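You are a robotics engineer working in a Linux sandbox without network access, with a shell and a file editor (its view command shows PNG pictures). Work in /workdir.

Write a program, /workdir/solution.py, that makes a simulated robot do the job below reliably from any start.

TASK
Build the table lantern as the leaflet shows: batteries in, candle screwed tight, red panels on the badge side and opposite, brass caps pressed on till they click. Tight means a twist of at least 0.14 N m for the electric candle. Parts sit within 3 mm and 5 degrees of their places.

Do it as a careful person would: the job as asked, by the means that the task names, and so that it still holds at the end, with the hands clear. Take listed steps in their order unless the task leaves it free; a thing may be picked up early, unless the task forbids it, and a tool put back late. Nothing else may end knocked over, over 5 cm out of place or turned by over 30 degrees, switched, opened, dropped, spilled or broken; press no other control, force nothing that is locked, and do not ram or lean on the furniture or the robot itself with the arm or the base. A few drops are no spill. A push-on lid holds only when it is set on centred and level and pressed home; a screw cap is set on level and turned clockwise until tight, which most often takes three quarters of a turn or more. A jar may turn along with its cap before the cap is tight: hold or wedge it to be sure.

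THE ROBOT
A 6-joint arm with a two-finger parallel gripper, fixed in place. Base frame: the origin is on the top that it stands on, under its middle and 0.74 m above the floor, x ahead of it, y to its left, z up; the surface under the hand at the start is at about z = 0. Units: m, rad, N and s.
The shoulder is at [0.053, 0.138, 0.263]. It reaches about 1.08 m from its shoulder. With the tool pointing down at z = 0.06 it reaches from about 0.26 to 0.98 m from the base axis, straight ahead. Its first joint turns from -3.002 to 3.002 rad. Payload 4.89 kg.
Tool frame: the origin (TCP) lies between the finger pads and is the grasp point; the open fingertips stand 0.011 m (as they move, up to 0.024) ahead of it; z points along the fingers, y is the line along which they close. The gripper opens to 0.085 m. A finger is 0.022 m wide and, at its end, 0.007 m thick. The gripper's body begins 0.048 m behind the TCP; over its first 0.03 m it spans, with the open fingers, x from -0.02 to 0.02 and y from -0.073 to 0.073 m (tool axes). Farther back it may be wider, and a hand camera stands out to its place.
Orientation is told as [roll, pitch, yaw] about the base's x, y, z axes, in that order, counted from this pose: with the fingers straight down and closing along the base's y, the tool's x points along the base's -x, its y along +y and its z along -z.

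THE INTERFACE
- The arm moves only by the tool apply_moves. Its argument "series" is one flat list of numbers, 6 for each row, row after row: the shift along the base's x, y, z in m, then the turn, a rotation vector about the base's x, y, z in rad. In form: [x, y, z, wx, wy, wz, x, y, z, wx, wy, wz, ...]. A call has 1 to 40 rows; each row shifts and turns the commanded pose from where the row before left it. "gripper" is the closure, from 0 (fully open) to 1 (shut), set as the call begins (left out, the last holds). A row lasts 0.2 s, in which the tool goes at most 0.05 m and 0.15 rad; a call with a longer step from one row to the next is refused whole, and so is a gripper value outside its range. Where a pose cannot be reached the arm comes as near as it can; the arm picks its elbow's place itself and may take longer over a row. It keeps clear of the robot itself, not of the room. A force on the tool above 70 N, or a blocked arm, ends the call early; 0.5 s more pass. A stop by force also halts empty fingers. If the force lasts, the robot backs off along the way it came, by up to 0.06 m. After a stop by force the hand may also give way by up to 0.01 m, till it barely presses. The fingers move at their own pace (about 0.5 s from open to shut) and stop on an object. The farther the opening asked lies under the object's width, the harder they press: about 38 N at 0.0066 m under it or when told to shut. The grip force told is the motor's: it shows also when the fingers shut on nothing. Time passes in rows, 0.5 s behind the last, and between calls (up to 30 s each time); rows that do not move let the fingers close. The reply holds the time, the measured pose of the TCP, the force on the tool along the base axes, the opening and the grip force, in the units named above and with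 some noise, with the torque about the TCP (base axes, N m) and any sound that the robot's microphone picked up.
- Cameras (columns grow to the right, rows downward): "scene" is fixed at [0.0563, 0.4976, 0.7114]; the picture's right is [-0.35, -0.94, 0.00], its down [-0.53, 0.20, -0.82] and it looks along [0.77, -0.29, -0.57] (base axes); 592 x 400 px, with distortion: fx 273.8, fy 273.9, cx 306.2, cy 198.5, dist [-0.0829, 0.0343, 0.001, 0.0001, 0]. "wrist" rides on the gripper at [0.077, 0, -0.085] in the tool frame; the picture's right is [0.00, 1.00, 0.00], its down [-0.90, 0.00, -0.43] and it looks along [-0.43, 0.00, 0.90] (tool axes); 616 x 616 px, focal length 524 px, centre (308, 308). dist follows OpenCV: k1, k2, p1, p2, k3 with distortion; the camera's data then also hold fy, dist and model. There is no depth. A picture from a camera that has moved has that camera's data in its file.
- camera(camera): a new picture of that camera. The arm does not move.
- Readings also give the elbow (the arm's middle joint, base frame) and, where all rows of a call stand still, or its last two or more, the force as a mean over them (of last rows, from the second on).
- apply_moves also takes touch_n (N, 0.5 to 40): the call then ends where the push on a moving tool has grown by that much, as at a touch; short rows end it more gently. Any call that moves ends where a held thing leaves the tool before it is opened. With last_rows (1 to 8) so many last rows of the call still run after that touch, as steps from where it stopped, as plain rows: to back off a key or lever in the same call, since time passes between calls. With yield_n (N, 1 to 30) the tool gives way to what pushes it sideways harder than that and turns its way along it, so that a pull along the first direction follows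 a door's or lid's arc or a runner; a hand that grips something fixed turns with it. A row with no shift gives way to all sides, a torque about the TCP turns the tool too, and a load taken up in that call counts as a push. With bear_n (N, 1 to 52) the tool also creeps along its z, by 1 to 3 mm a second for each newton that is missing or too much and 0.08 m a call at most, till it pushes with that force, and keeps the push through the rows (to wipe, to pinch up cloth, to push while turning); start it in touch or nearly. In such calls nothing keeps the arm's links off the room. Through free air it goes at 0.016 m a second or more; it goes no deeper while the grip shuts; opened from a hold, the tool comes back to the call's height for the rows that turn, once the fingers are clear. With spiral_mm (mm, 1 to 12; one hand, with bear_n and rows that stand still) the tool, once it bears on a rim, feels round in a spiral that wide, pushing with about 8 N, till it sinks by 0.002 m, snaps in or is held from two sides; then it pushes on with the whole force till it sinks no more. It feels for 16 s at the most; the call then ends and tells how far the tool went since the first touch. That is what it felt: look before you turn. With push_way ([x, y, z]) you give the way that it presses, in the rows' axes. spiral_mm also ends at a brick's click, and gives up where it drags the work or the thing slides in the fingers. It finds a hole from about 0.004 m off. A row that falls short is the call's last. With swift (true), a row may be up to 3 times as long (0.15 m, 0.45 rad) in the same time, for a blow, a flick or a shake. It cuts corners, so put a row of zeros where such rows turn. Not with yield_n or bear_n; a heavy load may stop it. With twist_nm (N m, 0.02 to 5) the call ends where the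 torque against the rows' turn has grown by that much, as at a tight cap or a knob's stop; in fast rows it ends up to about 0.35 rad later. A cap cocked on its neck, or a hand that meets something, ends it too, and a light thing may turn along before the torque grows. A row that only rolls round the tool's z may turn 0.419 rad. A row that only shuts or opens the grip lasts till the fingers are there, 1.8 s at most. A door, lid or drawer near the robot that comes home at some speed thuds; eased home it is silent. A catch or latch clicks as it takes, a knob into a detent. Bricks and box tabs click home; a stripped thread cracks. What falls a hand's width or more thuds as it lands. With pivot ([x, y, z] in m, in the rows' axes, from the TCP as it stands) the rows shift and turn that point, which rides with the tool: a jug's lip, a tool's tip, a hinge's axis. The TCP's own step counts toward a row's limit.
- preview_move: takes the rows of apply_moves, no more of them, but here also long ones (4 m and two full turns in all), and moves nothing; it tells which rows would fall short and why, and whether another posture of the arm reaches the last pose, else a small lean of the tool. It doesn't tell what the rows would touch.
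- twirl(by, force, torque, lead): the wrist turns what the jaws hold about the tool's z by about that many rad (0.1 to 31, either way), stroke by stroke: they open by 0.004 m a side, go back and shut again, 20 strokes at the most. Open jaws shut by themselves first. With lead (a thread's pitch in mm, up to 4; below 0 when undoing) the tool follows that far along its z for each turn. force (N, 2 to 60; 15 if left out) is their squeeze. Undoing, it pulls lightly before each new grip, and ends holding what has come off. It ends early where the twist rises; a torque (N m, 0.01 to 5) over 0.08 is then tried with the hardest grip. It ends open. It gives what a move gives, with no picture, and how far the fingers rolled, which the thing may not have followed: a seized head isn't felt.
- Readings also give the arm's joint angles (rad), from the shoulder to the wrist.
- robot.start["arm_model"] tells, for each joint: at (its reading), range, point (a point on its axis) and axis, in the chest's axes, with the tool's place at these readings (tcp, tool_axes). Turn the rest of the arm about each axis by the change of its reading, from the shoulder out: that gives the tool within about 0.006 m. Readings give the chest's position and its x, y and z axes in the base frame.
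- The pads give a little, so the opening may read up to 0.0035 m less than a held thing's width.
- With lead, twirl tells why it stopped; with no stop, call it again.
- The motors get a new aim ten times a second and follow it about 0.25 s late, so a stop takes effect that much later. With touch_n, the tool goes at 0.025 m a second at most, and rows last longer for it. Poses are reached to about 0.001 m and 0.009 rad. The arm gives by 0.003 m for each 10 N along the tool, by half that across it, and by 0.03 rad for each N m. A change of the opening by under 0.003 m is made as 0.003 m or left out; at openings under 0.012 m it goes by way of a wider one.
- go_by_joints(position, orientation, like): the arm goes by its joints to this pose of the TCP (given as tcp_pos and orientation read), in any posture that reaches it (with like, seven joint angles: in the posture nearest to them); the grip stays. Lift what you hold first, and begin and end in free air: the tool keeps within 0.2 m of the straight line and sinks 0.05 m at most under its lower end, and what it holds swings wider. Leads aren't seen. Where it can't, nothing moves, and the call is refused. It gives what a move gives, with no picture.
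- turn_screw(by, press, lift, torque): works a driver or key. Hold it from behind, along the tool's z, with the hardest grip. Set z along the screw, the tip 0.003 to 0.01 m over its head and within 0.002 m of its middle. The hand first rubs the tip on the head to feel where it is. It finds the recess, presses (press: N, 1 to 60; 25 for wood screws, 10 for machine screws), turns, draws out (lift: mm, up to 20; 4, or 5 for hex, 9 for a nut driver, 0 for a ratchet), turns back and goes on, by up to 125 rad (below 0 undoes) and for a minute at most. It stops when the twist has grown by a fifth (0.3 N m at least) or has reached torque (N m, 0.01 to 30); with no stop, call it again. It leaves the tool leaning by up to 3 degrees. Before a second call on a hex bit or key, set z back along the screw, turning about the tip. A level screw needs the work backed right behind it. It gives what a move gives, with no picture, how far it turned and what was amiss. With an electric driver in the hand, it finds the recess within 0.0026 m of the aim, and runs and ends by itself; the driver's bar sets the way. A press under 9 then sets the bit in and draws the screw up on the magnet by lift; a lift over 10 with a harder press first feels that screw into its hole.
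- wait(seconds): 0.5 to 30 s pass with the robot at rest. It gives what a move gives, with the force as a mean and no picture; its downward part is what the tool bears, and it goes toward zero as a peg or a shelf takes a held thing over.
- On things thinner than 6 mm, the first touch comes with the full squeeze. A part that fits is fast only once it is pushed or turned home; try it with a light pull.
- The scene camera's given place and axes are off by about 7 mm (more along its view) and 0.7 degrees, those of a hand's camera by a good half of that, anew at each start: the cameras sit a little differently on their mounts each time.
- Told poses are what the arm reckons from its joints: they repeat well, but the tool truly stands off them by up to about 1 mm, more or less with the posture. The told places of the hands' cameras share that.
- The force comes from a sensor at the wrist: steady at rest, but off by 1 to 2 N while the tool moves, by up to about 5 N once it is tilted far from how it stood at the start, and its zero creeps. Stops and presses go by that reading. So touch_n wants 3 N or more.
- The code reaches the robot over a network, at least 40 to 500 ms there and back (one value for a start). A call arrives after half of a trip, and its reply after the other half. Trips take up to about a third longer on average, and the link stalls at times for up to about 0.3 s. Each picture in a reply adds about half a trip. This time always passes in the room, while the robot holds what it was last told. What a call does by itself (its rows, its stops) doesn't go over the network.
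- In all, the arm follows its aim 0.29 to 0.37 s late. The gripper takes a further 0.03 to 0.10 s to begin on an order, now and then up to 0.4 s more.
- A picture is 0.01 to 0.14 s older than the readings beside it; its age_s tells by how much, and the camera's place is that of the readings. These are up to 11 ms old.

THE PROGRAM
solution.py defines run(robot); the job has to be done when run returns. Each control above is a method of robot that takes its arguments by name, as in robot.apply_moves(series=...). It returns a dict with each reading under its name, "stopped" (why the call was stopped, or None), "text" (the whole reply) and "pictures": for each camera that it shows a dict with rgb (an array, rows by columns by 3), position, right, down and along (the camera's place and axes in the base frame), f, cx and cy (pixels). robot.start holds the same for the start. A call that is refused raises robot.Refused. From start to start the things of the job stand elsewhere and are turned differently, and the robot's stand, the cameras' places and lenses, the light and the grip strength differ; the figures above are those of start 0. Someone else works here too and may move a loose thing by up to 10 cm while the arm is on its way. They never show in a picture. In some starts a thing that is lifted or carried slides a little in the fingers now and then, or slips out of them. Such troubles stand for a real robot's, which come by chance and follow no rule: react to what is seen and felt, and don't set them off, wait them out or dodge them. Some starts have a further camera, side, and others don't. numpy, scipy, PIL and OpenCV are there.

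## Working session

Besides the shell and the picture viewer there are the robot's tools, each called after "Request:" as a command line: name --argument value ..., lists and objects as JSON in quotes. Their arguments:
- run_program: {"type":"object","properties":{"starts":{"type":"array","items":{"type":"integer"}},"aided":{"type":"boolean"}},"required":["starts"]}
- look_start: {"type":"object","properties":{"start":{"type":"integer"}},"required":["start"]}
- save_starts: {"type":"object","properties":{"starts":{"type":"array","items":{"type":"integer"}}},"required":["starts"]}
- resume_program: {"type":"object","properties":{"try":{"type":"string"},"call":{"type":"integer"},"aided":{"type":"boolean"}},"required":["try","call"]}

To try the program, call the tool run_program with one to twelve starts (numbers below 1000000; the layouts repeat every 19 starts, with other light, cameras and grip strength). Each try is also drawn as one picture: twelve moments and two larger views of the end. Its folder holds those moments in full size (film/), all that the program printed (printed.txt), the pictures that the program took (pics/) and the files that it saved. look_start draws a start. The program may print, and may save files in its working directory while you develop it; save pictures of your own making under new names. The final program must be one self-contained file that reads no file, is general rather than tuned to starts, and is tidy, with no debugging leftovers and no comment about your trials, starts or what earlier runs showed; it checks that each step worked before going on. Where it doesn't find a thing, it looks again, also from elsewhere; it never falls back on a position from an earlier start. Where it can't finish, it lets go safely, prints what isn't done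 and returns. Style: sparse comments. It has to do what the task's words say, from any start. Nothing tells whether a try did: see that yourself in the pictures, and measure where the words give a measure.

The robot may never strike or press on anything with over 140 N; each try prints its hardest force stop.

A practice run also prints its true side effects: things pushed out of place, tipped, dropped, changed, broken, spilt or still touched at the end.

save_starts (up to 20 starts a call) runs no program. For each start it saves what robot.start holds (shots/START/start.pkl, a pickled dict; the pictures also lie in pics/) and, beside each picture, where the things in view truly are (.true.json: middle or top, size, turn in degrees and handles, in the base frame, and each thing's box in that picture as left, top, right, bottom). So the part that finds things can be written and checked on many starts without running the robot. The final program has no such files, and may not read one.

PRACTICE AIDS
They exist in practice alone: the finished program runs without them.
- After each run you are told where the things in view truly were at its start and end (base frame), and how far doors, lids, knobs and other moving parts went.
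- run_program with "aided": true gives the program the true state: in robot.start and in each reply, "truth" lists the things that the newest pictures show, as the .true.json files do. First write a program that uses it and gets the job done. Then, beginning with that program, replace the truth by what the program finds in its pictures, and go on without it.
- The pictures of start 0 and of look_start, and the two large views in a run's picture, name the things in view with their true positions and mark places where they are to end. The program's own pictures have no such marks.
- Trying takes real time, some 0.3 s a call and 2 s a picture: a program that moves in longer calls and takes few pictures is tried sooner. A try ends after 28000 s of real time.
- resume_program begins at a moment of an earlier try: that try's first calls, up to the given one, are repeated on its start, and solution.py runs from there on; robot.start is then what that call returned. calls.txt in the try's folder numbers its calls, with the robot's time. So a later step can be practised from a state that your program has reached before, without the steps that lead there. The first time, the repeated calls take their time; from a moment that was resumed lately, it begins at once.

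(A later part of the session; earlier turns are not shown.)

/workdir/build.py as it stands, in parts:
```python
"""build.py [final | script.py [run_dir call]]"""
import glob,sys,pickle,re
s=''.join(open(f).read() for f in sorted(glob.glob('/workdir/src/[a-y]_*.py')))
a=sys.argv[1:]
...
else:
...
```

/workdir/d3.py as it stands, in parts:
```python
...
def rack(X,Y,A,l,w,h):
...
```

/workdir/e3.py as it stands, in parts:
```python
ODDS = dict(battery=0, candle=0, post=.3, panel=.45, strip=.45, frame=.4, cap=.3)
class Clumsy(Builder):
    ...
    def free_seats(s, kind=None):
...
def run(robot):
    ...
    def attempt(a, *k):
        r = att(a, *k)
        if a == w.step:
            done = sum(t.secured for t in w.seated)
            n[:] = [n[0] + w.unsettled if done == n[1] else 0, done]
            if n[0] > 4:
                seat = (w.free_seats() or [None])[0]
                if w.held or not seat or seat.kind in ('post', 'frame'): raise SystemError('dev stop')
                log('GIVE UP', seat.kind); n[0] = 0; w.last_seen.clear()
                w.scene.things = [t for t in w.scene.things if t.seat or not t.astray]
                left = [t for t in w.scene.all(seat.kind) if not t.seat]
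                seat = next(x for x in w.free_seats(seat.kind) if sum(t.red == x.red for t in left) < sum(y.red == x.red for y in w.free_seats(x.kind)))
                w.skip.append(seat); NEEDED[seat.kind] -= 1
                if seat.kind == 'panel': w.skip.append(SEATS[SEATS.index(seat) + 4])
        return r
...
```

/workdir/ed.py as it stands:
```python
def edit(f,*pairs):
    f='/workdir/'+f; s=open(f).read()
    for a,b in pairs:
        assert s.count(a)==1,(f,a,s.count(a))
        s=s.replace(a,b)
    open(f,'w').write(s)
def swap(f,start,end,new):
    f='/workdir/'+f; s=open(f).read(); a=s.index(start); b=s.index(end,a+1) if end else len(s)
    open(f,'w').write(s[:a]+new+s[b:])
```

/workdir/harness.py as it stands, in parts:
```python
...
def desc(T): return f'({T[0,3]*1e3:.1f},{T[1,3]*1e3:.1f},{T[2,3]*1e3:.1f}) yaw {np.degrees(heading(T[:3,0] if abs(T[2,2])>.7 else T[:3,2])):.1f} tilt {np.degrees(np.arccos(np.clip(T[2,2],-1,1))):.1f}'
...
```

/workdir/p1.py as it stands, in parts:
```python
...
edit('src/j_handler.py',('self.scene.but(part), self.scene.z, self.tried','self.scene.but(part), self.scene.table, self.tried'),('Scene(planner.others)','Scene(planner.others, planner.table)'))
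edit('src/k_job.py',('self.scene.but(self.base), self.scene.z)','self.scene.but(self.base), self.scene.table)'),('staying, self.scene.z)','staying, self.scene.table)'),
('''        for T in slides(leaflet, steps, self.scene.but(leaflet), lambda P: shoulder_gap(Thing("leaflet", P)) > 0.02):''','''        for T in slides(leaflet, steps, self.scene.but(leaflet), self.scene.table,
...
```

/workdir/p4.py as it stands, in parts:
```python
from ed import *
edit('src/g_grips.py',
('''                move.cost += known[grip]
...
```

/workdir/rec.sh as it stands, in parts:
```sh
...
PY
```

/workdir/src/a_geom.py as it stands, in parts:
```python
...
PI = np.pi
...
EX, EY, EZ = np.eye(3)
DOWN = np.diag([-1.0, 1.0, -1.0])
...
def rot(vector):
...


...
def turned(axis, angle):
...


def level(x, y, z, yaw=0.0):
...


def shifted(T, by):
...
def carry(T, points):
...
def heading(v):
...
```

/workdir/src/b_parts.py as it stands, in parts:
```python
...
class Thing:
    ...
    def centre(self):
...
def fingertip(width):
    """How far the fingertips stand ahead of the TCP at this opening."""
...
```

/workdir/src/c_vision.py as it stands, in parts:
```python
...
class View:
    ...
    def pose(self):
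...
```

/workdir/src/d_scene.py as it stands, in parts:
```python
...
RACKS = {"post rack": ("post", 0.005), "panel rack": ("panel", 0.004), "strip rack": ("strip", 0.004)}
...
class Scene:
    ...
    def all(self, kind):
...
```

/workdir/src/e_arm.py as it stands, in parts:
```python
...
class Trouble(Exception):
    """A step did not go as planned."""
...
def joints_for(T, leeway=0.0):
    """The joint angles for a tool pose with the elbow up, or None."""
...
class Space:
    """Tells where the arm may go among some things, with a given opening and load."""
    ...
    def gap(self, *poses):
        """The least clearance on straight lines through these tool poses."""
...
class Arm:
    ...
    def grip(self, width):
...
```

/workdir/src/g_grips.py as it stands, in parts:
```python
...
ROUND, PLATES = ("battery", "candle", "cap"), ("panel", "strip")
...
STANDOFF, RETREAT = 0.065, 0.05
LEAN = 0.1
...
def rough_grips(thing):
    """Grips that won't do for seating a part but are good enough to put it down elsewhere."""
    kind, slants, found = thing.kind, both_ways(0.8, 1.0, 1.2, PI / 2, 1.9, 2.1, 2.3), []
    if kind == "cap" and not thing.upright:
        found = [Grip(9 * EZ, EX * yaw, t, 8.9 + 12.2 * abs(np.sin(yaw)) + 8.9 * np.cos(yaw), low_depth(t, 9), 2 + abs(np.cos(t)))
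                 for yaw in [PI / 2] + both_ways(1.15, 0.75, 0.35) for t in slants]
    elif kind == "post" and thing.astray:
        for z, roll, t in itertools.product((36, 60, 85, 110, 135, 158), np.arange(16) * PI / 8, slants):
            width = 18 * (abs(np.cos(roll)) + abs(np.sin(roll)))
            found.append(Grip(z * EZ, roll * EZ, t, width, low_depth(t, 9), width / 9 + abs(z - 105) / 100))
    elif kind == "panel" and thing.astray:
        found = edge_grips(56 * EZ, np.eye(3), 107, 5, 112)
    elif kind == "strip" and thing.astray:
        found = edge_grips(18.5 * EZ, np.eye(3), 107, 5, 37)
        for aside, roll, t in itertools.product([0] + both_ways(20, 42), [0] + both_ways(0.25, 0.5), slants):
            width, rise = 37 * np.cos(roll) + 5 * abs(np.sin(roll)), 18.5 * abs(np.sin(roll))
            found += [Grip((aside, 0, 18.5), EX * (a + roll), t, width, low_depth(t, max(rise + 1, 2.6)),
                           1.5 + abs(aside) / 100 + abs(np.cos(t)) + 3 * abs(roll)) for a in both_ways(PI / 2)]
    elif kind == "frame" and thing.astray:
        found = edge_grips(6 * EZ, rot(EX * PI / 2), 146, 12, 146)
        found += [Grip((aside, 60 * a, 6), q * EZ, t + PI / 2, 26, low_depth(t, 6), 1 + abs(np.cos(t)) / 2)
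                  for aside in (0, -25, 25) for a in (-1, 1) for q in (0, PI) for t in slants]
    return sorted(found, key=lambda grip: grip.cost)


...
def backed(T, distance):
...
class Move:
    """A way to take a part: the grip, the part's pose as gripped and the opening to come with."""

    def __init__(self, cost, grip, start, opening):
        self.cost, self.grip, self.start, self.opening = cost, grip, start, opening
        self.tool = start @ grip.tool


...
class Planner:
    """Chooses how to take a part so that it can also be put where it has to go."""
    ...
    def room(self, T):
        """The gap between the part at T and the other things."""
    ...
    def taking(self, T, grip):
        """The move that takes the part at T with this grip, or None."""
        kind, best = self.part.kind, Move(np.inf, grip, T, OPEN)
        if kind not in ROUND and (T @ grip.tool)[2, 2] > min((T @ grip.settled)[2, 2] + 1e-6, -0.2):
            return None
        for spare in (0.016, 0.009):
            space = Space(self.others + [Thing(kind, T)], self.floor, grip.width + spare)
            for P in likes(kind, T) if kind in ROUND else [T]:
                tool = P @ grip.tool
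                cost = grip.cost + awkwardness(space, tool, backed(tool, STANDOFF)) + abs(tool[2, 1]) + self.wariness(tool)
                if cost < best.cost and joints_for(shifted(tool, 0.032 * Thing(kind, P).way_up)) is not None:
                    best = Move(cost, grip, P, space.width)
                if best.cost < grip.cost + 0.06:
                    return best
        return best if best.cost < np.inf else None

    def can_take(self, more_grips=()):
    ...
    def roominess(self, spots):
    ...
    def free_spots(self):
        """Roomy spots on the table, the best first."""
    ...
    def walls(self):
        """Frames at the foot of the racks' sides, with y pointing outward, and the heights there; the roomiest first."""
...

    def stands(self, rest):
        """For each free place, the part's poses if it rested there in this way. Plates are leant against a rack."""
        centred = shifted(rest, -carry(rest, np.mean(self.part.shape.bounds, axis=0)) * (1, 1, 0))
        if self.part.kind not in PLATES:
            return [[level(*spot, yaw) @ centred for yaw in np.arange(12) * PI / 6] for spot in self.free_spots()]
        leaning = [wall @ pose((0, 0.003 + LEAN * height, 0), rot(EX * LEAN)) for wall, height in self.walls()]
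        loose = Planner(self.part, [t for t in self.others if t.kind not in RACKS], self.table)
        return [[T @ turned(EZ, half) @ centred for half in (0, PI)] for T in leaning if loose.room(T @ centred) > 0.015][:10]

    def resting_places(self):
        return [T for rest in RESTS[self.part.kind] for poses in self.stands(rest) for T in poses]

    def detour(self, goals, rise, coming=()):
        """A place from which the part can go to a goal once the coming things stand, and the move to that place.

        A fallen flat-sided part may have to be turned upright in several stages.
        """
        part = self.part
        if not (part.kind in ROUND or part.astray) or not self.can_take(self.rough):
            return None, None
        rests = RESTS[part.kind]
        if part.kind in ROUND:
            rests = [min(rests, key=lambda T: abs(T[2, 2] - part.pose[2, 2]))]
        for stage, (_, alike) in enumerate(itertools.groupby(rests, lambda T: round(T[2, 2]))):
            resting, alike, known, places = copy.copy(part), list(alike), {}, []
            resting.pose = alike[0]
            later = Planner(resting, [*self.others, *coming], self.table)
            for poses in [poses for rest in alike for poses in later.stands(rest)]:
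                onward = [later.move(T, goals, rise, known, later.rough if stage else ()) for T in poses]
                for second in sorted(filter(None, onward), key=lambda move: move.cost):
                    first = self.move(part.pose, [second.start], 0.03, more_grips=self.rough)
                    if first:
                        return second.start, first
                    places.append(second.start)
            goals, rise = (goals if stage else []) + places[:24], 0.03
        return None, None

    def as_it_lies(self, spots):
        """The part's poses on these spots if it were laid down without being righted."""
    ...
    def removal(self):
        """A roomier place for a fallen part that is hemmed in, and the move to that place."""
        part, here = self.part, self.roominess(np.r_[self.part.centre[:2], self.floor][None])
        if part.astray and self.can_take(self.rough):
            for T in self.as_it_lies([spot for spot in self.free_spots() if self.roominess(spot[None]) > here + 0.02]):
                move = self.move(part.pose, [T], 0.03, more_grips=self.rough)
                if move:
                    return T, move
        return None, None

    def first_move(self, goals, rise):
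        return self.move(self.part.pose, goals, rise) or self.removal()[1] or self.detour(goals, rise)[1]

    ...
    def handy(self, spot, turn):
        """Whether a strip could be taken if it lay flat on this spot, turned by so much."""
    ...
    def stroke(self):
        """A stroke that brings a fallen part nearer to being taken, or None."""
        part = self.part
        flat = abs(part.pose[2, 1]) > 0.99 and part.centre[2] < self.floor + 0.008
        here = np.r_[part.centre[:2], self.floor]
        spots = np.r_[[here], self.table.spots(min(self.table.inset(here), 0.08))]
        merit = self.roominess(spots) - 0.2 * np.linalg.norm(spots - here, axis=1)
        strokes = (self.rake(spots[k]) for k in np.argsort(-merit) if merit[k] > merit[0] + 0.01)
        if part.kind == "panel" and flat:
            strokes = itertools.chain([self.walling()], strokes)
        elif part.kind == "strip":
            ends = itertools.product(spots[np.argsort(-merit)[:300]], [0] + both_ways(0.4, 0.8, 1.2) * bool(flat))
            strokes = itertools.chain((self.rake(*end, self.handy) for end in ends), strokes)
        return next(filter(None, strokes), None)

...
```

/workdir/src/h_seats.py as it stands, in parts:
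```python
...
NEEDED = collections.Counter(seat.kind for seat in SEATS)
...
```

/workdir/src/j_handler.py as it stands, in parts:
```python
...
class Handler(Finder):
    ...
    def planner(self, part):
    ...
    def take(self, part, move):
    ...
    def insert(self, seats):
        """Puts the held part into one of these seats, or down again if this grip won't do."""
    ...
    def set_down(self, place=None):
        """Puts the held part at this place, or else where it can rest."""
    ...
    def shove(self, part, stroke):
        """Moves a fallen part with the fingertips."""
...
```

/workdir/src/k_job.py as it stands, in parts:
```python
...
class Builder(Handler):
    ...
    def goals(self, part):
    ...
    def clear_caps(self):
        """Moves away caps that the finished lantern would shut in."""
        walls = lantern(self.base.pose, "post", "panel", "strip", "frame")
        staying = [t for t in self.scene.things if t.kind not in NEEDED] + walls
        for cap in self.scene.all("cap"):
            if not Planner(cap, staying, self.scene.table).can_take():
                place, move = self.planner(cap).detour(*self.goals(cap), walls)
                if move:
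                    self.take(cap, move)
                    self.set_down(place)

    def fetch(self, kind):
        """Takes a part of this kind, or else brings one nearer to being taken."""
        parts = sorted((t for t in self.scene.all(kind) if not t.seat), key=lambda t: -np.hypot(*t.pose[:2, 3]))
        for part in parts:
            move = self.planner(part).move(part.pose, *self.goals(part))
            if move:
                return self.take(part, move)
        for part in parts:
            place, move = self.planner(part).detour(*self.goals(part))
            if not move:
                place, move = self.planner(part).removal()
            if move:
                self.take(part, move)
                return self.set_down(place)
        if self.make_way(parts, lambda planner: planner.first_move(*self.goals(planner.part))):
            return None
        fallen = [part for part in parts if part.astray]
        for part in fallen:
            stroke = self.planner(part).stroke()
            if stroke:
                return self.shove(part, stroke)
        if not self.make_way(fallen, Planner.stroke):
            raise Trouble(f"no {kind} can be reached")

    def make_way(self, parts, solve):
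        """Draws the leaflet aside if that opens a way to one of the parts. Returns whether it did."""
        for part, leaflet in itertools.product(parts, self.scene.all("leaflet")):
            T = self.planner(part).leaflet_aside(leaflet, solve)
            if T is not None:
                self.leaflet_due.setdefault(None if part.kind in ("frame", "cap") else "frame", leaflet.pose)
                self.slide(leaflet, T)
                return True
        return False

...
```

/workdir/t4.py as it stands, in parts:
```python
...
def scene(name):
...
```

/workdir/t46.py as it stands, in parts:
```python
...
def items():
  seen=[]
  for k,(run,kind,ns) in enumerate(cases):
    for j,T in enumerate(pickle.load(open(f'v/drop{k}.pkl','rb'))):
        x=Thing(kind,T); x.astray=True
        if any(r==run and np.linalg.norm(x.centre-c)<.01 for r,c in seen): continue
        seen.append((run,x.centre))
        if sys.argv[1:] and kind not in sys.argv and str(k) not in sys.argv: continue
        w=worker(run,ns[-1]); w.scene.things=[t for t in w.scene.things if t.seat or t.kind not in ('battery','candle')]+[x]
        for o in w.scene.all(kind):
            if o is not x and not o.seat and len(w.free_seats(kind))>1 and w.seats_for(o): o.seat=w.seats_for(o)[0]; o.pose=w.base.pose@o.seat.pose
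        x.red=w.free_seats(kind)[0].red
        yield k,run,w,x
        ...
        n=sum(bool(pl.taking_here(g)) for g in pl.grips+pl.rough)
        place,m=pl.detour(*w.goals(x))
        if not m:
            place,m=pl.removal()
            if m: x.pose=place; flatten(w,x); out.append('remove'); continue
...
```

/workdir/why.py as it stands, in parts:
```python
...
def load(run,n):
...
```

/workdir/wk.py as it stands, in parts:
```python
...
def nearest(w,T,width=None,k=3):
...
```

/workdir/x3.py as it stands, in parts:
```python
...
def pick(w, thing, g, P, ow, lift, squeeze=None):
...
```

```bash
cd /workdir && cat > t51.py <<'E'
from t46 import *
for k,run,w,x in items():
    x.pose=pickle.load(open(f'v/end{k}.pkl','rb')); pl=w.planner(x); spot=np.r_[x.centre[:2],w.scene.z]
    print(x.pose.round(3),pl.handy(spot,0))
    axes=rot(EZ*heading(x.pose[:3,0]))
    for tilt in (0,.37,-.37):
        for half in (0,PI):
            T=backed(pose(spot + 0.007 * EZ, axes @ rot(EZ * half) @ rot(EY * tilt) @ DOWN), fingertip(0.04))
            print(tilt,half,Space(pl.others,pl.floor,.053).gap(T,backed(T,STANDOFF)),joints_for(T))
    for g in pl.rough:
        T=x.pose@g.tool
        if abs(g.width-.037)<1e-4 and T[2,2]<-.9 and joints_for(T) is not None and g.cost<1.9:
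            print(round(g.cost,2),desc(T),Space(pl.others+[x],pl.floor,.053).gap(T,backed(T,STANDOFF)),joints_for(shifted(T,.032*x.way_up)) is not None,nearest(w,T,.053,2))
E
python3 t51.py 23
```

```text
[[-0.998  0.    -0.056  0.771]
 [ 0.056 -0.    -0.998 -0.392]
 [-0.    -1.     0.     0.022]
 [ 0.     0.     0.     1.   ]] True
0 0 0.007915940320464013 [-0.6879  1.0347  1.0389  2.0736  1.5708  2.5099]
0 3.141592653589793 0.007915940320464013 [-0.6879  1.0347  1.0389  2.0736  1.5708 -0.6317]
0.37 0 -0.0018404648739674834 [-0.7655  0.9378  1.3904  2.6145  1.333   2.4667]
0.37 3.141592653589793 -1.0 [-0.6245  1.3373  0.3794  1.4007  1.7667 -0.537 ]
-0.37 0 -1.0 [-0.6245  1.3373  0.3794  1.4007  1.7667  2.6046]
-0.37 3.141592653589793 -0.018325123373824453 [-0.7655  0.9378  1.3904  2.6145  1.333  -0.6749]
```

```bash
cd /workdir && python3 - <<'E'
import sys; sys.path.insert(0,'/workdir')
from ed import *
edit('src/g_grips.py',("EX * (a + roll), t, width, low_depth","EX * (a + roll), t + PI / 2, width, low_depth"))
swap('src/k_job.py','    def fetch(self, kind):','    def make_way(','''    def pick(self, parts):
        """Takes one of these parts for its seat, or else puts one in a handier place. Returns whether it did."""
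        for part in parts:
            move = self.planner(part).move(part.pose, *self.goals(part))
            if move:
                self.take(part, move)
                return True
        for part in parts:
            planner = self.planner(part)
            move = planner.detour(*self.goals(part)) or planner.removal()
            if move:
                self.take(part, move)
                self.set_down(move.end)
                return True
        return False

    def fetch(self, kind):
        """Takes a part of this kind, or else brings one nearer to being taken. Fallen parts come first."""
        parts = sorted((t for t in self.scene.all(kind) if not t.seat), key=lambda t: -np.hypot(*t.pose[:2, 3]))
        fallen = [part for part in parts if part.astray]
        if self.pick(fallen) or self.pick([part for part in parts if not part.astray]):
            return
        if self.make_way(parts, lambda planner: planner.first_move(*self.goals(planner.part))):
            return
        for part in fallen:
            stroke = self.planner(part).stroke()
            if stroke:
                self.shove(part, stroke)
                return
        if not self.make_way(fallen, Planner.stroke):
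            raise Trouble(f"no {kind} can be reached")

''')
edit('src/k_job.py',("""                place, move = self.planner(cap).detour(*self.goals(cap), walls)
                if move:
                    self.take(cap, move)
                    self.set_down(place)""","""                move = self.planner(cap).detour(*self.goals(cap), walls)
                if move:
                    self.take(cap, move)
                    self.set_down(move.end)"""))
edit('src/g_grips.py',
('''        self.tool = start @ grip.tool
''','''        self.tool, self.end = start @ grip.tool, None
'''),
('''"""A way to take a part: the grip, the part's pose as gripped and the opening to come with."""''','''"""A way to take a part: the grip, the part's pose as gripped, the opening to come with and any place to put it down."""'''),
('''        """A place from which the part can go to a goal once the coming things stand, and the move to that place.
''','''        """A move to a place from which the part can go to a goal once the coming things stand, or None.
'''),
('''            return None, None
        rests =''','''            return None
        rests ='''),
('''                    first = self.move(part.pose, [second.start], 0.03, more_grips=self.rough)
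                    if first:
                        return second.start, first
''','''                    first = self.move_aside(second.start)
                    if first:
                        return first
'''),
('''places[:24], 0.03
        return None, None''','''places[:24], 0.03
        return None'''),
('''    def detour(self''','''    def move_aside(self, T):
        move = self.move(self.part.pose, [T], 0.03, more_grips=self.rough)
        if move:
            move.end = T
        return move

    def detour(self'''),
('''        """A roomier place for a fallen part that is hemmed in, and the move to that place."""
        part, here = self.part, self.roominess(np.r_[self.part.centre[:2], self.floor][None])
        if part.astray and self.can_take(self.rough):
            for T in self.as_it_lies([spot for spot in self.free_spots() if self.roominess(spot[None]) > here + 0.02]):
                move = self.move(part.pose, [T], 0.03, more_grips=self.rough)
                if move:
                    return T, move
        return None, None
''','''        """A move that lays a fallen part in a roomier place, or None."""
        if not self.part.astray or not self.can_take(self.rough):
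            return None
        here = self.roominess(np.r_[self.part.centre[:2], self.floor][None])
        spots = [spot for spot in self.free_spots() if self.roominess(spot[None]) > here + 0.02]
        return next(filter(None, map(self.move_aside, self.as_it_lies(spots))), None)
'''),
("or self.removal()[1] or self.detour(goals, rise)[1]","or self.removal() or self.detour(goals, rise)"))
edit('t46.py',("place,m=pl.detour(*w.goals(x))","m=pl.detour(*w.goals(x)); place=m and m.end"),("place,m=pl.removal()","m=pl.removal(); place=m and m.end"),
("        for o in w.scene.all(kind):\n","        for o in w.scene.all(kind)*(k not in (19,)):\n"))
E
(timeout 570 python3 t46.py strip > o1.txt 2>&1 & timeout 570 python3 t46.py 19 10 > o2.txt 2>&1; wait); cat o1.txt o2.txt | cut -c1-150
```

```text
1 1 t73 strip [ 821 -534   36] 1 n28 w37>up0 SEAT [610  10  73] 84 0 10s
1 6 101 strip [ 731 -531   42] 26 remove rake0 rake0 rake0 rake0 rake0 rake0 rake0 [670 110  23] 0 22 189s
1 16 106 strip [ 761 -298   50] 29 remove n56 w37>up0 SEAT [591  41  73] 84 0 34s
1 17 106 strip [ 767 -232   36] 36 n50 w35>up0 SEAT [591  41  73] 84 0 9s
0 22 108 strip [ 760 -614   39] 14 n12 w37>up0 SEAT [561 -65  73] 84 0 4s
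1 23 108 strip [ 703 -494   36] 3 remove rake0 rake0 rake0 rake0 rake0 rake0 rake0 [ 690 -110   22] 0 29 180s
1 32 111 strip [ 755 -454   43] 25 n19 w17>up1 SEAT [ 563 -506   39] 84 0 3s
1 33 111 strip [ 771 -470   36] 20 n26 w37>up0 SEAT [590  40  74] 84 0 8s
0 10 103 panel [ 768 -368   45] 20 rake47 NONE(0) [ 810 -390   22] 0 12 2s
1 10 103 panel [ 684 -301   78] 1 n14 w13>up1 SEAT [609 -64  75] 84 0 1s
1 19 108 panel [ 645 -372   85] 32 n15 w5>up1 SEAT [561 -65  75] 84 0 2s
```

```bash
cd /workdir && python3 - <<'E'
import sys; sys.path.insert(0,'/workdir')
from ed import *
swap('src/g_grips.py','    def stands(self, rest):','    def resting_places(','''    def stands(self, rest):
        """For each free place, the part's poses if it rested there in this way. Plates are leant against a rack."""
        part = self.part
        centred, places = shifted(rest, -carry(rest, np.mean(part.shape.bounds, axis=0)) * (1, 1, 0)), []
        if part.kind in PLATES:
            leaning = [wall @ pose((0, 0.003 + LEAN * height, 0), rot(EX * LEAN)) for wall, height in self.walls()]
            loose = Planner(part, [t for t in self.others if t.kind not in RACKS], self.table)
            places = [[T @ turned(EZ, half) @ centred for half in (0, PI)] for T in leaning if loose.room(T @ centred) > 0.015][:10]
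        if part.kind not in PLATES or carry(rest, part.shape.cloud)[:, 2].max() < 0.05:
            places += [[level(*spot, yaw) @ centred for yaw in np.arange(12) * PI / 6] for spot in self.free_spots()]
        return places

''')
edit('src/g_grips.py',('''        elif part.kind == "strip":
            ends''','''        elif part.kind == "strip" and not (flat and self.handy(here, 0)):
            ends'''))
E
(timeout 570 python3 t46.py 6 1 > o1.txt 2>&1 & timeout 570 python3 t46.py 23 16 > o2.txt 2>&1; wait); cat o1.txt o2.txt | cut -c1-150
python3 - <<'E'
import sys; sys.path.insert(0,'/workdir')
from ed import *
edit('e3.py',("seat = next(x for x in w.free_seats(seat.kind) if sum(t.red == x.red for t in left) < sum(y.red == x.red for y in w.free_seats(x.kind)))","seat = next((x for x in w.free_seats(seat.kind) if sum(t.red == x.red for t in left) < sum(y.red == x.red for y in w.free_seats(x.kind))), None)\n                if seat is None: NEEDED['strip'] -= 1; return r"),
("post=.3, panel=.45, strip=.45, frame=.4, cap=.3","post=.01, panel=.5, strip=.5, frame=.3, cap=.3"))
E
python3 build.py e3.py
```

```text
1 1 t73 strip [ 821 -534   36] 1 n28 w37>up0 SEAT [610 -65  73] 84 0 7s
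1 6 101 strip [ 731 -531   42] 26 n20 w37>up0 SEAT [ 610 -115   73] 84 0 6s
1 16 106 strip [ 761 -298   50] 29 remove n56 w37>up0 SEAT [611 -64  73] 84 0 33s
1 23 108 strip [ 703 -494   36] 3 n38 w37>up0 SEAT [561 -65  73] 84 0 7s
```

Request:
run_program --starts '[126,127,128,129,130,131]' --aided true

```text
start 126: the program ran to its end; ended at 1108 s after 449 calls; force stops 0; side effects: none; picture: runs/043_start126/film.png
truly, at the start (base frame, m): lantern base middle [0.721, -0.385, 0.048], turned 85.0 degrees; lantern battery middle [0.665, -0.246, 0.045], turned 69.0 degrees; lantern battery middle [0.653, -0.173, 0.045], turned -110.0 degrees; grooved post middle [0.54, -0.148, 0.122], turned 90.0 degrees; grooved post middle [0.54, -0.092, 0.122], turned 180.0 degrees; grooved post middle [0.54, -0.038, 0.122], turned 90.0 degrees; grooved post middle [0.54, 0.017, 0.122], turned 0.0 degrees; red paper panel middle [0.58, -0.665, 0.08], turned 180.0 degrees; lattice strip middle [0.745, -0.662, 0.043], turned 180.0 degrees; blue paper panel middle [0.58, -0.61, 0.08], turned -180.0 degrees; lattice strip middle [0.745, -0.607, 0.043], turned 180.0 degrees; red paper panel middle [0.58, -0.555, 0.08], turned 180.0 degrees; lattice strip middle [0.745, -0.552, 0.043], turned 180.0 degrees; blue paper panel middle [0.58, -0.495, 0.08], turned -180.0 degrees; lattice strip middle [0.745, -0.497, 0.043], turned 180.0 degrees; lantern top frame middle [0.707, 0.007, 0.045], turned -61.0 degrees
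truly, at the end (base frame, m): lantern base middle [0.721, -0.374, 0.048], turned 82.0 degrees; lantern battery middle [0.665, -0.246, 0.045], turned 69.0 degrees; lantern battery middle [0.653, -0.173, 0.045], turned -110.0 degrees; grooved post middle [0.77, -0.44, 0.131], turned 82.0 degrees; grooved post middle [0.787, -0.325, 0.131], turned 170.0 degrees; grooved post middle [0.656, -0.423, 0.131], turned -8.0 degrees; grooved post middle [0.672, -0.308, 0.131], turned -99.0 degrees; red paper panel middle [0.664, -0.366, 0.111], turned 82.0 degrees; lattice strip middle [0.779, -0.383, 0.186], turned 82.0 degrees; blue paper panel middle [0.713, -0.431, 0.111], turned -8.0 degrees; lattice strip middle [0.713, -0.431, 0.186], turned -8.0 degrees; red paper panel middle [0.778, -0.383, 0.111], turned 82.0 degrees; lattice strip middle [0.737, -0.462, 0.038], turned 177.0 degrees; blue paper panel middle [0.73, -0.316, 0.111], turned -8.0 degrees; lattice strip middle [0.745, -0.497, 0.043], turned 180.0 degrees; lantern top frame middle [0.707, 0.007, 0.045], turned -61.0 degrees
setback: dropped
setback: the panel slipped out of the fingers
setback: dropped
setback: the panel slipped out of the fingers
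setback: dropped
setback: the panel slipped out of the fingers
setback: dropped
setback: the strip slipped out of the fingers
setback: the strip is not home
setback: a strip is not to be found
setback: a strip is not to be found
setback: a strip is not to be found
setback: no strip can be reached
setback: no strip can be reached
setback: no strip can be reached
setback: no strip can be reached
setback: no strip can be reached
setback: no strip can be reached
setback: no strip can be reached
setback: no strip can be reached
setback: no strip can be reached
setback: no strip can be reached
setback: no strip can be reached
not done: 2 x battery not fitted, 1 x candle not fitted, 2 x strip not fitted, 1 x frame not fitted, 4 x cap not fitted

start 127: the program ran to its end; ended at 1317 s after 557 calls; force stops 0; side effects: none; picture: runs/043_start127/film.png
truly, at the start (base frame, m): lantern base middle [0.606, -0.343, 0.048], turned -36.0 degrees; lantern battery middle [0.75, -0.351, 0.045], turned -146.0 degrees; lantern battery middle [0.746, -0.162, 0.045], turned 178.0 degrees; grooved post middle [0.54, -0.148, 0.122], turned 90.0 degrees; grooved post middle [0.54, -0.092, 0.122], turned 180.0 degrees; grooved post middle [0.54, -0.038, 0.122], turned 90.0 degrees; grooved post middle [0.54, 0.017, 0.122], turned 0.0 degrees; red paper panel middle [0.58, -0.665, 0.08], turned -180.0 degrees; lattice strip middle [0.745, -0.663, 0.043], turned -180.0 degrees; blue paper panel middle [0.58, -0.61, 0.08], turned -180.0 degrees; lattice strip middle [0.745, -0.608, 0.043], turned -180.0 degrees; red paper panel middle [0.58, -0.555, 0.08], turned -180.0 degrees; lattice strip middle [0.745, -0.553, 0.043], turned -180.0 degrees; blue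 paper panel middle [0.58, -0.495, 0.08], turned -180.0 degrees; lattice strip middle [0.745, -0.498, 0.043], turned -180.0 degrees; lantern top frame middle [0.694, 0.042, 0.045], turned 92.0 degrees
truly, at the end (base frame, m): lantern base middle [0.606, -0.343, 0.048], turned -36.0 degrees; lantern battery middle [0.75, -0.351, 0.045], turned -146.0 degrees; lantern battery middle [0.746, -0.162, 0.045], turned 178.0 degrees; grooved post middle [0.687, -0.331, 0.131], turned 143.0 degrees; grooved post middle [0.618, -0.424, 0.131], turned 54.0 degrees; grooved post middle [0.594, -0.262, 0.131], turned -126.0 degrees; grooved post middle [0.525, -0.356, 0.131], turned -37.0 degrees; red paper panel middle [0.641, -0.296, 0.111], turned -37.0 degrees; lattice strip middle [0.58, -0.689, 0.039], turned -179.0 degrees; blue paper panel middle [0.653, -0.377, 0.111], turned 54.0 degrees; lattice strip middle [0.584, -0.332, 0.073], turned 80.0 degrees; red paper panel middle [0.572, -0.39, 0.111], turned 144.0 degrees; lattice strip middle [0.727, -0.537, 0.053], turned 179.0 degrees; blue paper panel middle [0.559, -0.308, 0.111], turned -126.0 degrees; lattice strip middle [0.745, -0.495, 0.042], turned -180.0 degrees; lantern top frame middle [0.694, 0.042, 0.045], turned 92.0 degrees
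setback: dropped
setback: the panel slipped out of the fingers
setback: the panel is not where it was
setback: the panel is not where it was
setback: the panel slipped out of the fingers
setback: dropped
setback: the strip slipped out of the fingers
setback: no room for the fingers at the strip
setback: the strip is not home
setback: a strip is not to be found
setback: the strip is not home
setback: dropped
setback: the strip slipped out of the fingers
setback: stopped in row 19: the held thing left the tool; the commanded pose is now the measured one
setback: the strip slipped out of the fingers
setback: a strip is not to be found
setback: the strip is not home
setback: a strip is not to be found
setback: dropped
setback: the strip slipped out of the fingers
setback: a strip is not to be found
not done: 2 x battery not fitted, 1 x candle not fitted, 4 x strip not fitted, 1 x frame not fitted, 4 x cap not fitted

start 128: the program ran to its end; ended at 509 s after 198 calls; force stops 0; side effects: none; picture: runs/043_start128/film.png
truly, at the start (base frame, m): lantern base middle [0.741, -0.263, 0.048], turned -72.0 degrees; lantern battery middle [0.675, 0.121, 0.045], turned 56.0 degrees; lantern battery middle [0.699, -0.139, 0.045], turned 109.0 degrees; grooved post middle [0.59, -0.148, 0.122], turned 90.0 degrees; grooved post middle [0.59, -0.092, 0.122], turned 180.0 degrees; grooved post middle [0.59, -0.038, 0.122], turned 90.0 degrees; grooved post middle [0.59, 0.017, 0.122], turned 0.0 degrees; red paper panel middle [0.63, -0.665, 0.08], turned 180.0 degrees; lattice strip middle [0.795, -0.662, 0.043], turned 180.0 degrees; blue paper panel middle [0.63, -0.61, 0.08], turned -180.0 degrees; lattice strip middle [0.795, -0.607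, 0.043], turned 180.0 degrees; red paper panel middle [0.63, -0.555, 0.08], turned 180.0 degrees; lattice strip middle [0.795, -0.552, 0.043], turned 180.0 degrees; blue paper panel middle [0.63, -0.495, 0.08], turned -180.0 degrees; lattice strip middle [0.795, -0.497, 0.043], turned 180.0 degrees; lantern top frame middle [0.81, 0.013, 0.045], turned 92.0 degrees
truly, at the end (base frame, m): lantern base middle [0.741, -0.263, 0.048], turned -72.0 degrees; lantern battery middle [0.675, 0.121, 0.045], turned 56.0 degrees; lantern battery middle [0.699, -0.139, 0.045], turned 109.0 degrees; grooved post middle [0.813, -0.3, 0.131], turned 108.0 degrees; grooved post middle [0.778, -0.189, 0.131], turned -162.0 degrees; grooved post middle [0.702, -0.335, 0.131], turned 18.0 degrees; grooved post middle [0.668, -0.224, 0.131], turned -72.0 degrees; red paper panel middle [0.624, -0.386, 0.031], turned 125.0 degrees; lattice strip middle [0.795, -0.662, 0.043], turned 180.0 degrees; blue paper panel middle [0.342, -0.767, 0.023], turned -113.0 degrees; lattice strip middle [0.795, -0.607, 0.043], turned 180.0 degrees; red paper panel middle [0.413, -0.622, 0.023], turned 10.0 degrees; lattice strip middle [0.795, -0.552, 0.043], turned 180.0 degrees; blue paper panel middle [0.63, -0.495, 0.08], turned -180.0 degrees; lattice strip middle [0.795, -0.497, 0.043], turned 180.0 degrees; lantern top frame middle [0.81, 0.013, 0.045], turned 92.0 degrees
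setback: stopped in row 6: the held thing left the tool; the commanded pose is now the measured one
setback: the cap slipped out of the fingers
setback: dropped
setback: the panel slipped out of the fingers
setback: dropped
setback: the panel slipped out of the fingers
setback: the panel is not where it was
setback: the panel slipped out of the fingers
setback: dropped

start 129: the program ran to its end; ended at 1675 s after 624 calls; force stops 0; side effects: an panel0 on the floor; picture: runs/043_start129/film.png
truly, at the start (base frame, m): lantern base middle [0.67, -0.324, 0.048], turned 72.0 degrees; lantern battery middle [0.546, -0.188, 0.045], turned 18.0 degrees; lantern battery middle [0.87, -0.393, 0.045], turned 156.0 degrees; grooved post middle [0.59, -0.148, 0.122], turned 90.0 degrees; grooved post middle [0.59, -0.092, 0.122], turned 180.0 degrees; grooved post middle [0.59, -0.038, 0.122], turned 90.0 degrees; grooved post middle [0.59, 0.017, 0.122], turned 0.0 degrees; red paper panel middle [0.63, -0.665, 0.08], turned 180.0 degrees; lattice strip middle [0.795, -0.663, 0.043], turned 180.0 degrees; blue paper panel middle [0.63, -0.61, 0.08], turned -180.0 degrees; lattice strip middle [0.795, -0.608, 0.043], turned 180.0 degrees; red paper panel middle [0.63, -0.555, 0.08], turned 180.0 degrees; lattice strip middle [0.795, -0.553, 0.043], turned 180.0 degrees; blue paper panel middle [0.63, -0.495, 0.08], turned -180.0 degrees; lattice strip middle [0.795, -0.498, 0.043], turned 180.0 degrees; lantern top frame middle [0.758, 0.012, 0.045], turned -136.0 degrees
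truly, at the end (base frame, m): lantern base middle [0.67, -0.324, 0.048], turned 72.0 degrees; lantern battery middle [0.546, -0.188, 0.045], turned 18.0 degrees; lantern battery middle [0.87, -0.393, 0.045], turned 156.0 degrees; grooved post middle [0.707, -0.397, 0.131], turned 72.0 degrees; grooved post middle [0.744, -0.287, 0.131], turned 161.0 degrees; grooved post middle [0.596, -0.361, 0.131], turned -18.0 degrees; grooved post middle [0.633, -0.25, 0.131], turned -109.0 degrees; red paper panel middle [1.019, -1.15, -0.717], turned 24.0 degrees; lattice strip middle [0.639, -0.305, 0.066], turned 67.0 degrees; blue paper panel middle [0.608, 0.012, 0.049], turned 89.0 degrees; lattice strip middle [0.651, -0.379, 0.186], turned -18.0 degrees; red paper panel middle [0.614, -0.305, 0.111], turned -108.0 degrees; lattice strip middle [0.793, -0.562, 0.053], turned 175.0 degrees; blue paper panel middle [0.651, -0.378, 0.111], turned -18.0 degrees; lattice strip middle [0.601, -0.065, 0.049], turned 180.0 degrees; lantern top frame middle [0.758, 0.012, 0.045], turned -136.0 degrees
setback: dropped
setback: the post slipped out of the fingers
setback: the post is not where it was
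setback: dropped
setback: the panel slipped out of the fingers
setback: dropped
setback: the panel slipped out of the fingers
setback: a panel is not to be found
setback: a panel is not to be found
setback: a panel is not to be found
setback: dropped
setback: the panel slipped out of the fingers
setback: the panel is not where it was
setback: a pose is out of reach
setback: a pose is out of reach
setback: a pose is out of reach
setback: a pose is out of reach
setback: a pose is out of reach
setback: dropped
setback: the strip slipped out of the fingers
setback: a strip is not to be found
setback: a strip is not to be found
setback: a strip is not to be found
setback: a strip is not to be found
setback: stopped in row 11: the held thing left the tool; the commanded pose is now the measured one
setback: the strip slipped out of the fingers
setback: the fingers missed the strip
setback: the fingers missed the strip
setback: the fingers missed the strip
setback: the fingers missed the strip
setback: dropped
setback: the strip slipped out of the fingers
setback: the fingers missed the strip
not done: 2 x battery not fitted, 1 x candle not fitted, 2 x panel not fitted, 3 x strip not fitted, 1 x frame not fitted, 4 x cap not fitted

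start 130: the program ran to its end; ended at 2150 s after 777 calls; force stops 0; side effects: none; picture: runs/043_start130/film.png
truly, at the start (base frame, m): lantern base middle [0.716, -0.311, 0.048], turned 26.0 degrees; lantern battery middle [0.654, 0.116, 0.045], turned -105.0 degrees; lantern battery middle [0.795, -0.061, 0.045], turned -115.0 degrees; grooved post middle [0.59, -0.148, 0.122], turned 90.0 degrees; grooved post middle [0.59, -0.092, 0.122], turned 180.0 degrees; grooved post middle [0.59, -0.038, 0.122], turned 90.0 degrees; grooved post middle [0.59, 0.017, 0.122], turned 0.0 degrees; red paper panel middle [0.63, -0.665, 0.08], turned 180.0 degrees; lattice strip middle [0.795, -0.663, 0.043], turned 180.0 degrees; blue paper panel middle [0.63, -0.61, 0.08], turned -180.0 degrees; lattice strip middle [0.795, -0.608, 0.043], turned 180.0 degrees; red paper panel middle [0.63, -0.555, 0.08], turned 180.0 degrees; lattice strip middle [0.795, -0.553, 0.043], turned 180.0 degrees; blue paper panel middle [0.63, -0.495, 0.08], turned -180.0 degrees; lattice strip middle [0.795, -0.498, 0.043], turned 180.0 degrees; lantern top frame middle [0.797, 0.093, 0.045], turned -118.0 degrees
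truly, at the end (base frame, m): lantern base middle [0.716, -0.311, 0.048], turned 26.0 degrees; lantern battery middle [0.654, 0.116, 0.045], turned -105.0 degrees; lantern battery middle [0.795, -0.061, 0.045], turned -115.0 degrees; grooved post middle [0.794, -0.338, 0.131], turned 116.0 degrees; grooved post middle [0.744, -0.233, 0.131], turned -154.0 degrees; grooved post middle [0.689, -0.388, 0.131], turned 26.0 degrees; grooved post middle [0.639, -0.284, 0.131], turned -64.0 degrees; red paper panel middle [0.741, -0.363, 0.111], turned 25.0 degrees; lattice strip middle [0.795, -0.663, 0.043], turned 180.0 degrees; blue paper panel middle [0.769, -0.286, 0.111], turned 115.0 degrees; lattice strip middle [0.795, -0.608, 0.043], turned 180.0 degrees; red paper panel middle [0.691, -0.258, 0.111], turned 26.0 degrees; lattice strip middle [0.795, -0.553, 0.043], turned 180.0 degrees; blue paper panel middle [0.65, -0.055, 0.037], turned 180.0 degrees; lattice strip middle [0.795, -0.498, 0.043], turned 180.0 degrees; lantern top frame middle [0.797, 0.093, 0.045], turned -118.0 degrees
setback: dropped
setback: the panel slipped out of the fingers
setback: dropped
setback: the panel slipped out of the fingers
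setback: the panel slipped out of the fingers
not done: 2 x battery not fitted, 1 x candle not fitted, 1 x panel not fitted, 4 x strip not fitted, 1 x frame not fitted, 4 x cap not fitted

start 131: the program ran to its end; ended at 1365 s after 520 calls; force stops 0; side effects: none; picture: runs/043_start131/film.png
truly, at the start (base frame, m): lantern base middle [0.56, -0.365, 0.048], turned -99.0 degrees; lantern battery middle [0.682, -0.273, 0.045], turned 164.0 degrees; lantern battery middle [0.694, -0.125, 0.045], turned 8.0 degrees; grooved post middle [0.54, -0.148, 0.122], turned 90.0 degrees; grooved post middle [0.54, -0.092, 0.122], turned 180.0 degrees; grooved post middle [0.54, -0.038, 0.122], turned 90.0 degrees; grooved post middle [0.54, 0.017, 0.122], turned 0.0 degrees; red paper panel middle [0.58, -0.665, 0.08], turned 180.0 degrees; lattice strip middle [0.745, -0.663, 0.043], turned 180.0 degrees; blue paper panel middle [0.58, -0.61, 0.08], turned -180.0 degrees; lattice strip middle [0.745, -0.608, 0.043], turned 180.0 degrees; red paper panel middle [0.58, -0.555, 0.08], turned 180.0 degrees; lattice strip middle [0.745, -0.553, 0.043], turned 180.0 degrees; blue paper panel middle [0.58, -0.495, 0.08], turned -180.0 degrees; lattice strip middle [0.745, -0.498, 0.043], turned 180.0 degrees; lantern top frame middle [0.715, 0.137, 0.045], turned 145.0 degrees
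truly, at the end (base frame, m): lantern base middle [0.56, -0.365, 0.048], turned -99.0 degrees; lantern battery middle [0.682, -0.273, 0.045], turned 164.0 degrees; lantern battery middle [0.694, -0.125, 0.045], turned 8.0 degrees; grooved post middle [0.608, -0.432, 0.131], turned 81.0 degrees; grooved post middle [0.626, -0.317, 0.131], turned 171.0 degrees; grooved post middle [0.494, -0.414, 0.131], turned -10.0 degrees; grooved post middle [0.512, -0.299, 0.131], turned -99.0 degrees; red paper panel middle [0.618, -0.375, 0.111], turned 81.0 degrees; lattice strip middle [0.745, -0.663, 0.043], turned 180.0 degrees; blue paper panel middle [0.551, -0.423, 0.111], turned -9.0 degrees; lattice strip middle [0.745, -0.608, 0.043], turned 180.0 degrees; red paper panel middle [0.515, -0.653, 0.042], turned 1.0 degrees; lattice strip middle [0.745, -0.553, 0.043], turned 180.0 degrees; blue paper panel middle [0.626, -0.063, 0.023], turned 0.0 degrees; lattice strip middle [0.745, -0.498, 0.043], turned 180.0 degrees; lantern top frame middle [0.715, 0.137, 0.045], turned 145.0 degrees
setback: dropped
setback: the panel slipped out of the fingers
setback: dropped
setback: the panel slipped out of the fingers
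setback: no room for the fingers at the panel
not done: 2 x battery not fitted, 1 x candle not fitted, 2 x panel not fitted, 4 x strip not fitted, 1 x frame not fitted, 4 x cap not fitted
```

```bash
cd /workdir && ./rec.sh 043_start130 | head -90
```

```text
169 INJECTED panel
174 search panel ['(641,-573,42) yaw -91 tilt 89']
174 marks panel 0
183 INJECTED panel
188 search panel ['(625,-508,41) yaw 78 tilt 81']
188 marks panel 0
188 SLIDE leaflet (472,-388,20) yaw 100 tilt 0.0 (464,-573,20) yaw 120 tilt 0.0
193 gripped 0.0029 d(0.3,-0.0,0.2)r(-1,-1,-0) [-1.8 -0.7 1.8] 29
201 TAKE panel (625,-508,41) yaw 78 tilt 81 3.25
204 confirm d(-2.8,-0.6,-1.0)r(9,2,-7) 0.879 172
206 gripped 0.0119 d(-0.5,2.8,-0.4)r(-17,-4,-3) [-4.2 0.2 7.1] 34
207 DOWN (564,-64,20) yaw -90 tilt 5.7
209 TRUE [ 0.2 -2.4 -0.9] tilt 6
209 hold d(0.8,-0.3,0.0)r(-1,5,3) 0.804 110
210 down d(0.4,0.3,3.5)r(-1,6,-0) [-4.2 -0.3 2. ]
218 search panel ['(522,-71,47) yaw 2.2 tilt 89']
218 marks panel 0
218 TAKE panel (522,-71,47) yaw 2.2 tilt 89 3.35
221 confirm d(-0.3,0.6,0.5)r(8,-5,4) 0.918 145
223 gripped 0.0101 d(0.1,3.0,-1.1)r(-18,1,2) [-0.9 0.1 4.6] 34
224 DOWN (615,-64,20) yaw -90 tilt 5.7
227 hold d(2.2,-0.3,0.2)r(-0,7,0) 0.821 54
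228 down d(-0.2,0.7,1.9)r(7,2,-1) [ 0. -0.5 1.7]
236 search panel ['(656,-64,48) yaw -177 tilt 89']
236 marks panel 0
236 TAKE panel (656,-64,48) yaw -177 tilt 89 4.22
239 confirm d(1.7,-0.7,0.1)r(13,2,5) 0.895 128
241 gripped 0.0148 d(0.4,-0.9,-1.3)r(21,4,-2) [0.4 3.9 5. ] 34
242 DOWN (610,-120,73) yaw 89 tilt 90
244 hold d(-2.0,0.1,-0.2)r(0,-5,0) 0.837 48
245 down d(-2.9,0.3,-0.6)r(-1,-5,-3) [ 0.3 -1.2 2.2]
253 search panel ['(619,-117,43) yaw 89 tilt 89']
253 marks panel 0
253 TAKE panel (619,-117,43) yaw 89 tilt 89 3.38
256 confirm d(1.5,0.6,-0.5)r(-4,-1,-5) 0.819 177
258 gripped 0.0137 d(-0.8,-0.5,-2.4)r(-20,3,-5) [-2.1 2. 8.3] 34
264 search panel ['(645,-115,38) yaw 92 tilt 88']
264 marks panel 0
264 SHOVE panel True (641,-573,42) yaw -91 tilt 89 (640,-629,66) yaw -1.3 tilt 180 (510,-430,66) yaw -1.3 tilt 180
268 touched True [-0.33 -0.96 -0.36] [ 0.6 -1.2 2.5]
269 bearing [-0.1 0. 5.5]
271 shoved [ 1. -2.8 -3.26] [ 0.6 -1.3 0.3]
278 search panel ['(618,-536,43) yaw -81 tilt 90']
278 marks panel 0
278 SHOVE panel True (618,-536,43) yaw -81 tilt 90 (627,-591,66) yaw 8.6 tilt 180 (510,-430,66) yaw 8.6 tilt 180
282 touched True [ 0.51 -1.39 -0.7 ] [ 0.3 -0.6 1.6]
283 bearing [-0.6 0.3 6.4]
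284 shoved [ 1.9 -2.9 -3.4] [ 0.1 -1.4 1.4]
291 search panel ['(618,-535,42) yaw -81 tilt 90']
291 marks panel 0
291 SHOVE panel True (618,-535,42) yaw -81 tilt 90 (627,-591,66) yaw 8.7 tilt 180 (510,-430,66) yaw 8.7 tilt 180
295 touched True [ 1.32 -2.15 -0.48] [0.2 0. 2.4]
296 bearing [-1. 0.5 7.5]
297 shoved [ 2.7 -3.5 -3.28] [ 0.7 -0.7 0.7]
304 search panel ['(618,-534,43) yaw -81 tilt 90']
304 marks panel 0
304 SHOVE panel True (618,-534,43) yaw -81 tilt 90 (627,-590,66) yaw 38 tilt 180 (510,-430,66) yaw 38 tilt 180
308 touched True [-0.23 0.25 -0.77] [-0.2 -0.6 2.1]
309 bearing [-0.5 0. 4.9]
310 shoved [ 0.6 -0.2 -3.57] [ 0.1 -1. 1.3]
317 search panel ['(618,-534,42) yaw -81 tilt 89']
317 marks panel 0
317 SHOVE panel True (618,-534,42) yaw -81 tilt 89 (627,-589,66) yaw 38 tilt 180 (510,-430,66) yaw 38 tilt 180
321 touched True [ 0.74 -0.14 -0.22] [-0.1 -1. 2.9]
322 bearing [-0.7 -0.5 7.4]
323 shoved [ 1.8 -0. -3.22] [ 0.6 -0.2 1.9]
330 search panel ['(618,-533,42) yaw -81 tilt 89']
330 marks panel 0
330 SHOVE panel True (618,-533,42) yaw -81 tilt 89 (626,-588,66) yaw 68 tilt 180 (510,-430,66) yaw 68 tilt 180
334 touched True [ 1.39 -0.07 -0.02] [ 0.5 -1.1 1.9]
335 bearing [ 0.1 -0.3 5. ]
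336 shoved [ 1.7 1.3 -2.92] [ 0.6 -1.3 1.2]
343 search panel ['(567,-451,42) yaw -84 tilt 89']
343 marks panel 0
343 TAKE panel (567,-451,42) yaw -84 tilt 89 3.84
346 confirm d(-0.1,-0.1,1.4)r(-16,-5,-1) 0.705 178
348 gripped 0.0133 d(-1.2,-1.7,-2.5)r(18,-2,4) [-1.6 2.5 5. ] 34
349 DOWN (569,-120,73) yaw 89 tilt 90
351 TRUE [-0.6 1.5 -2.1] tilt 92
351 hold d(-0.3,0.0,0.0)r(11,4,-1) 0.741 103
351 SLID d(1.7,0.0,0.4)r(12,-50,-1) 0.878 102
352 down d(2.3,0.5,1.2)r(-1,2,-0) [-4.3 -0.9 1.8]
360 search panel ['(555,-120,43) yaw 90 tilt 89']
360 marks panel 0
360 SHOVE panel True (645,-115,38) yaw 92 tilt 88 (643,-59,62) yaw -177 tilt 180 (690,-30,62) yaw -177 tilt 180
364 touched True [1.1 0.66 2.56] [ 0.2 -1.5 1.6]
365 bearing [-0.6 -1.9 5.6]
366 shoved [ 0.6 -0.3 -0.14] [ 0. -0.7 1.4]
373 search panel ['(646,-115,38) yaw 91 tilt 89']
373 marks panel 0
```

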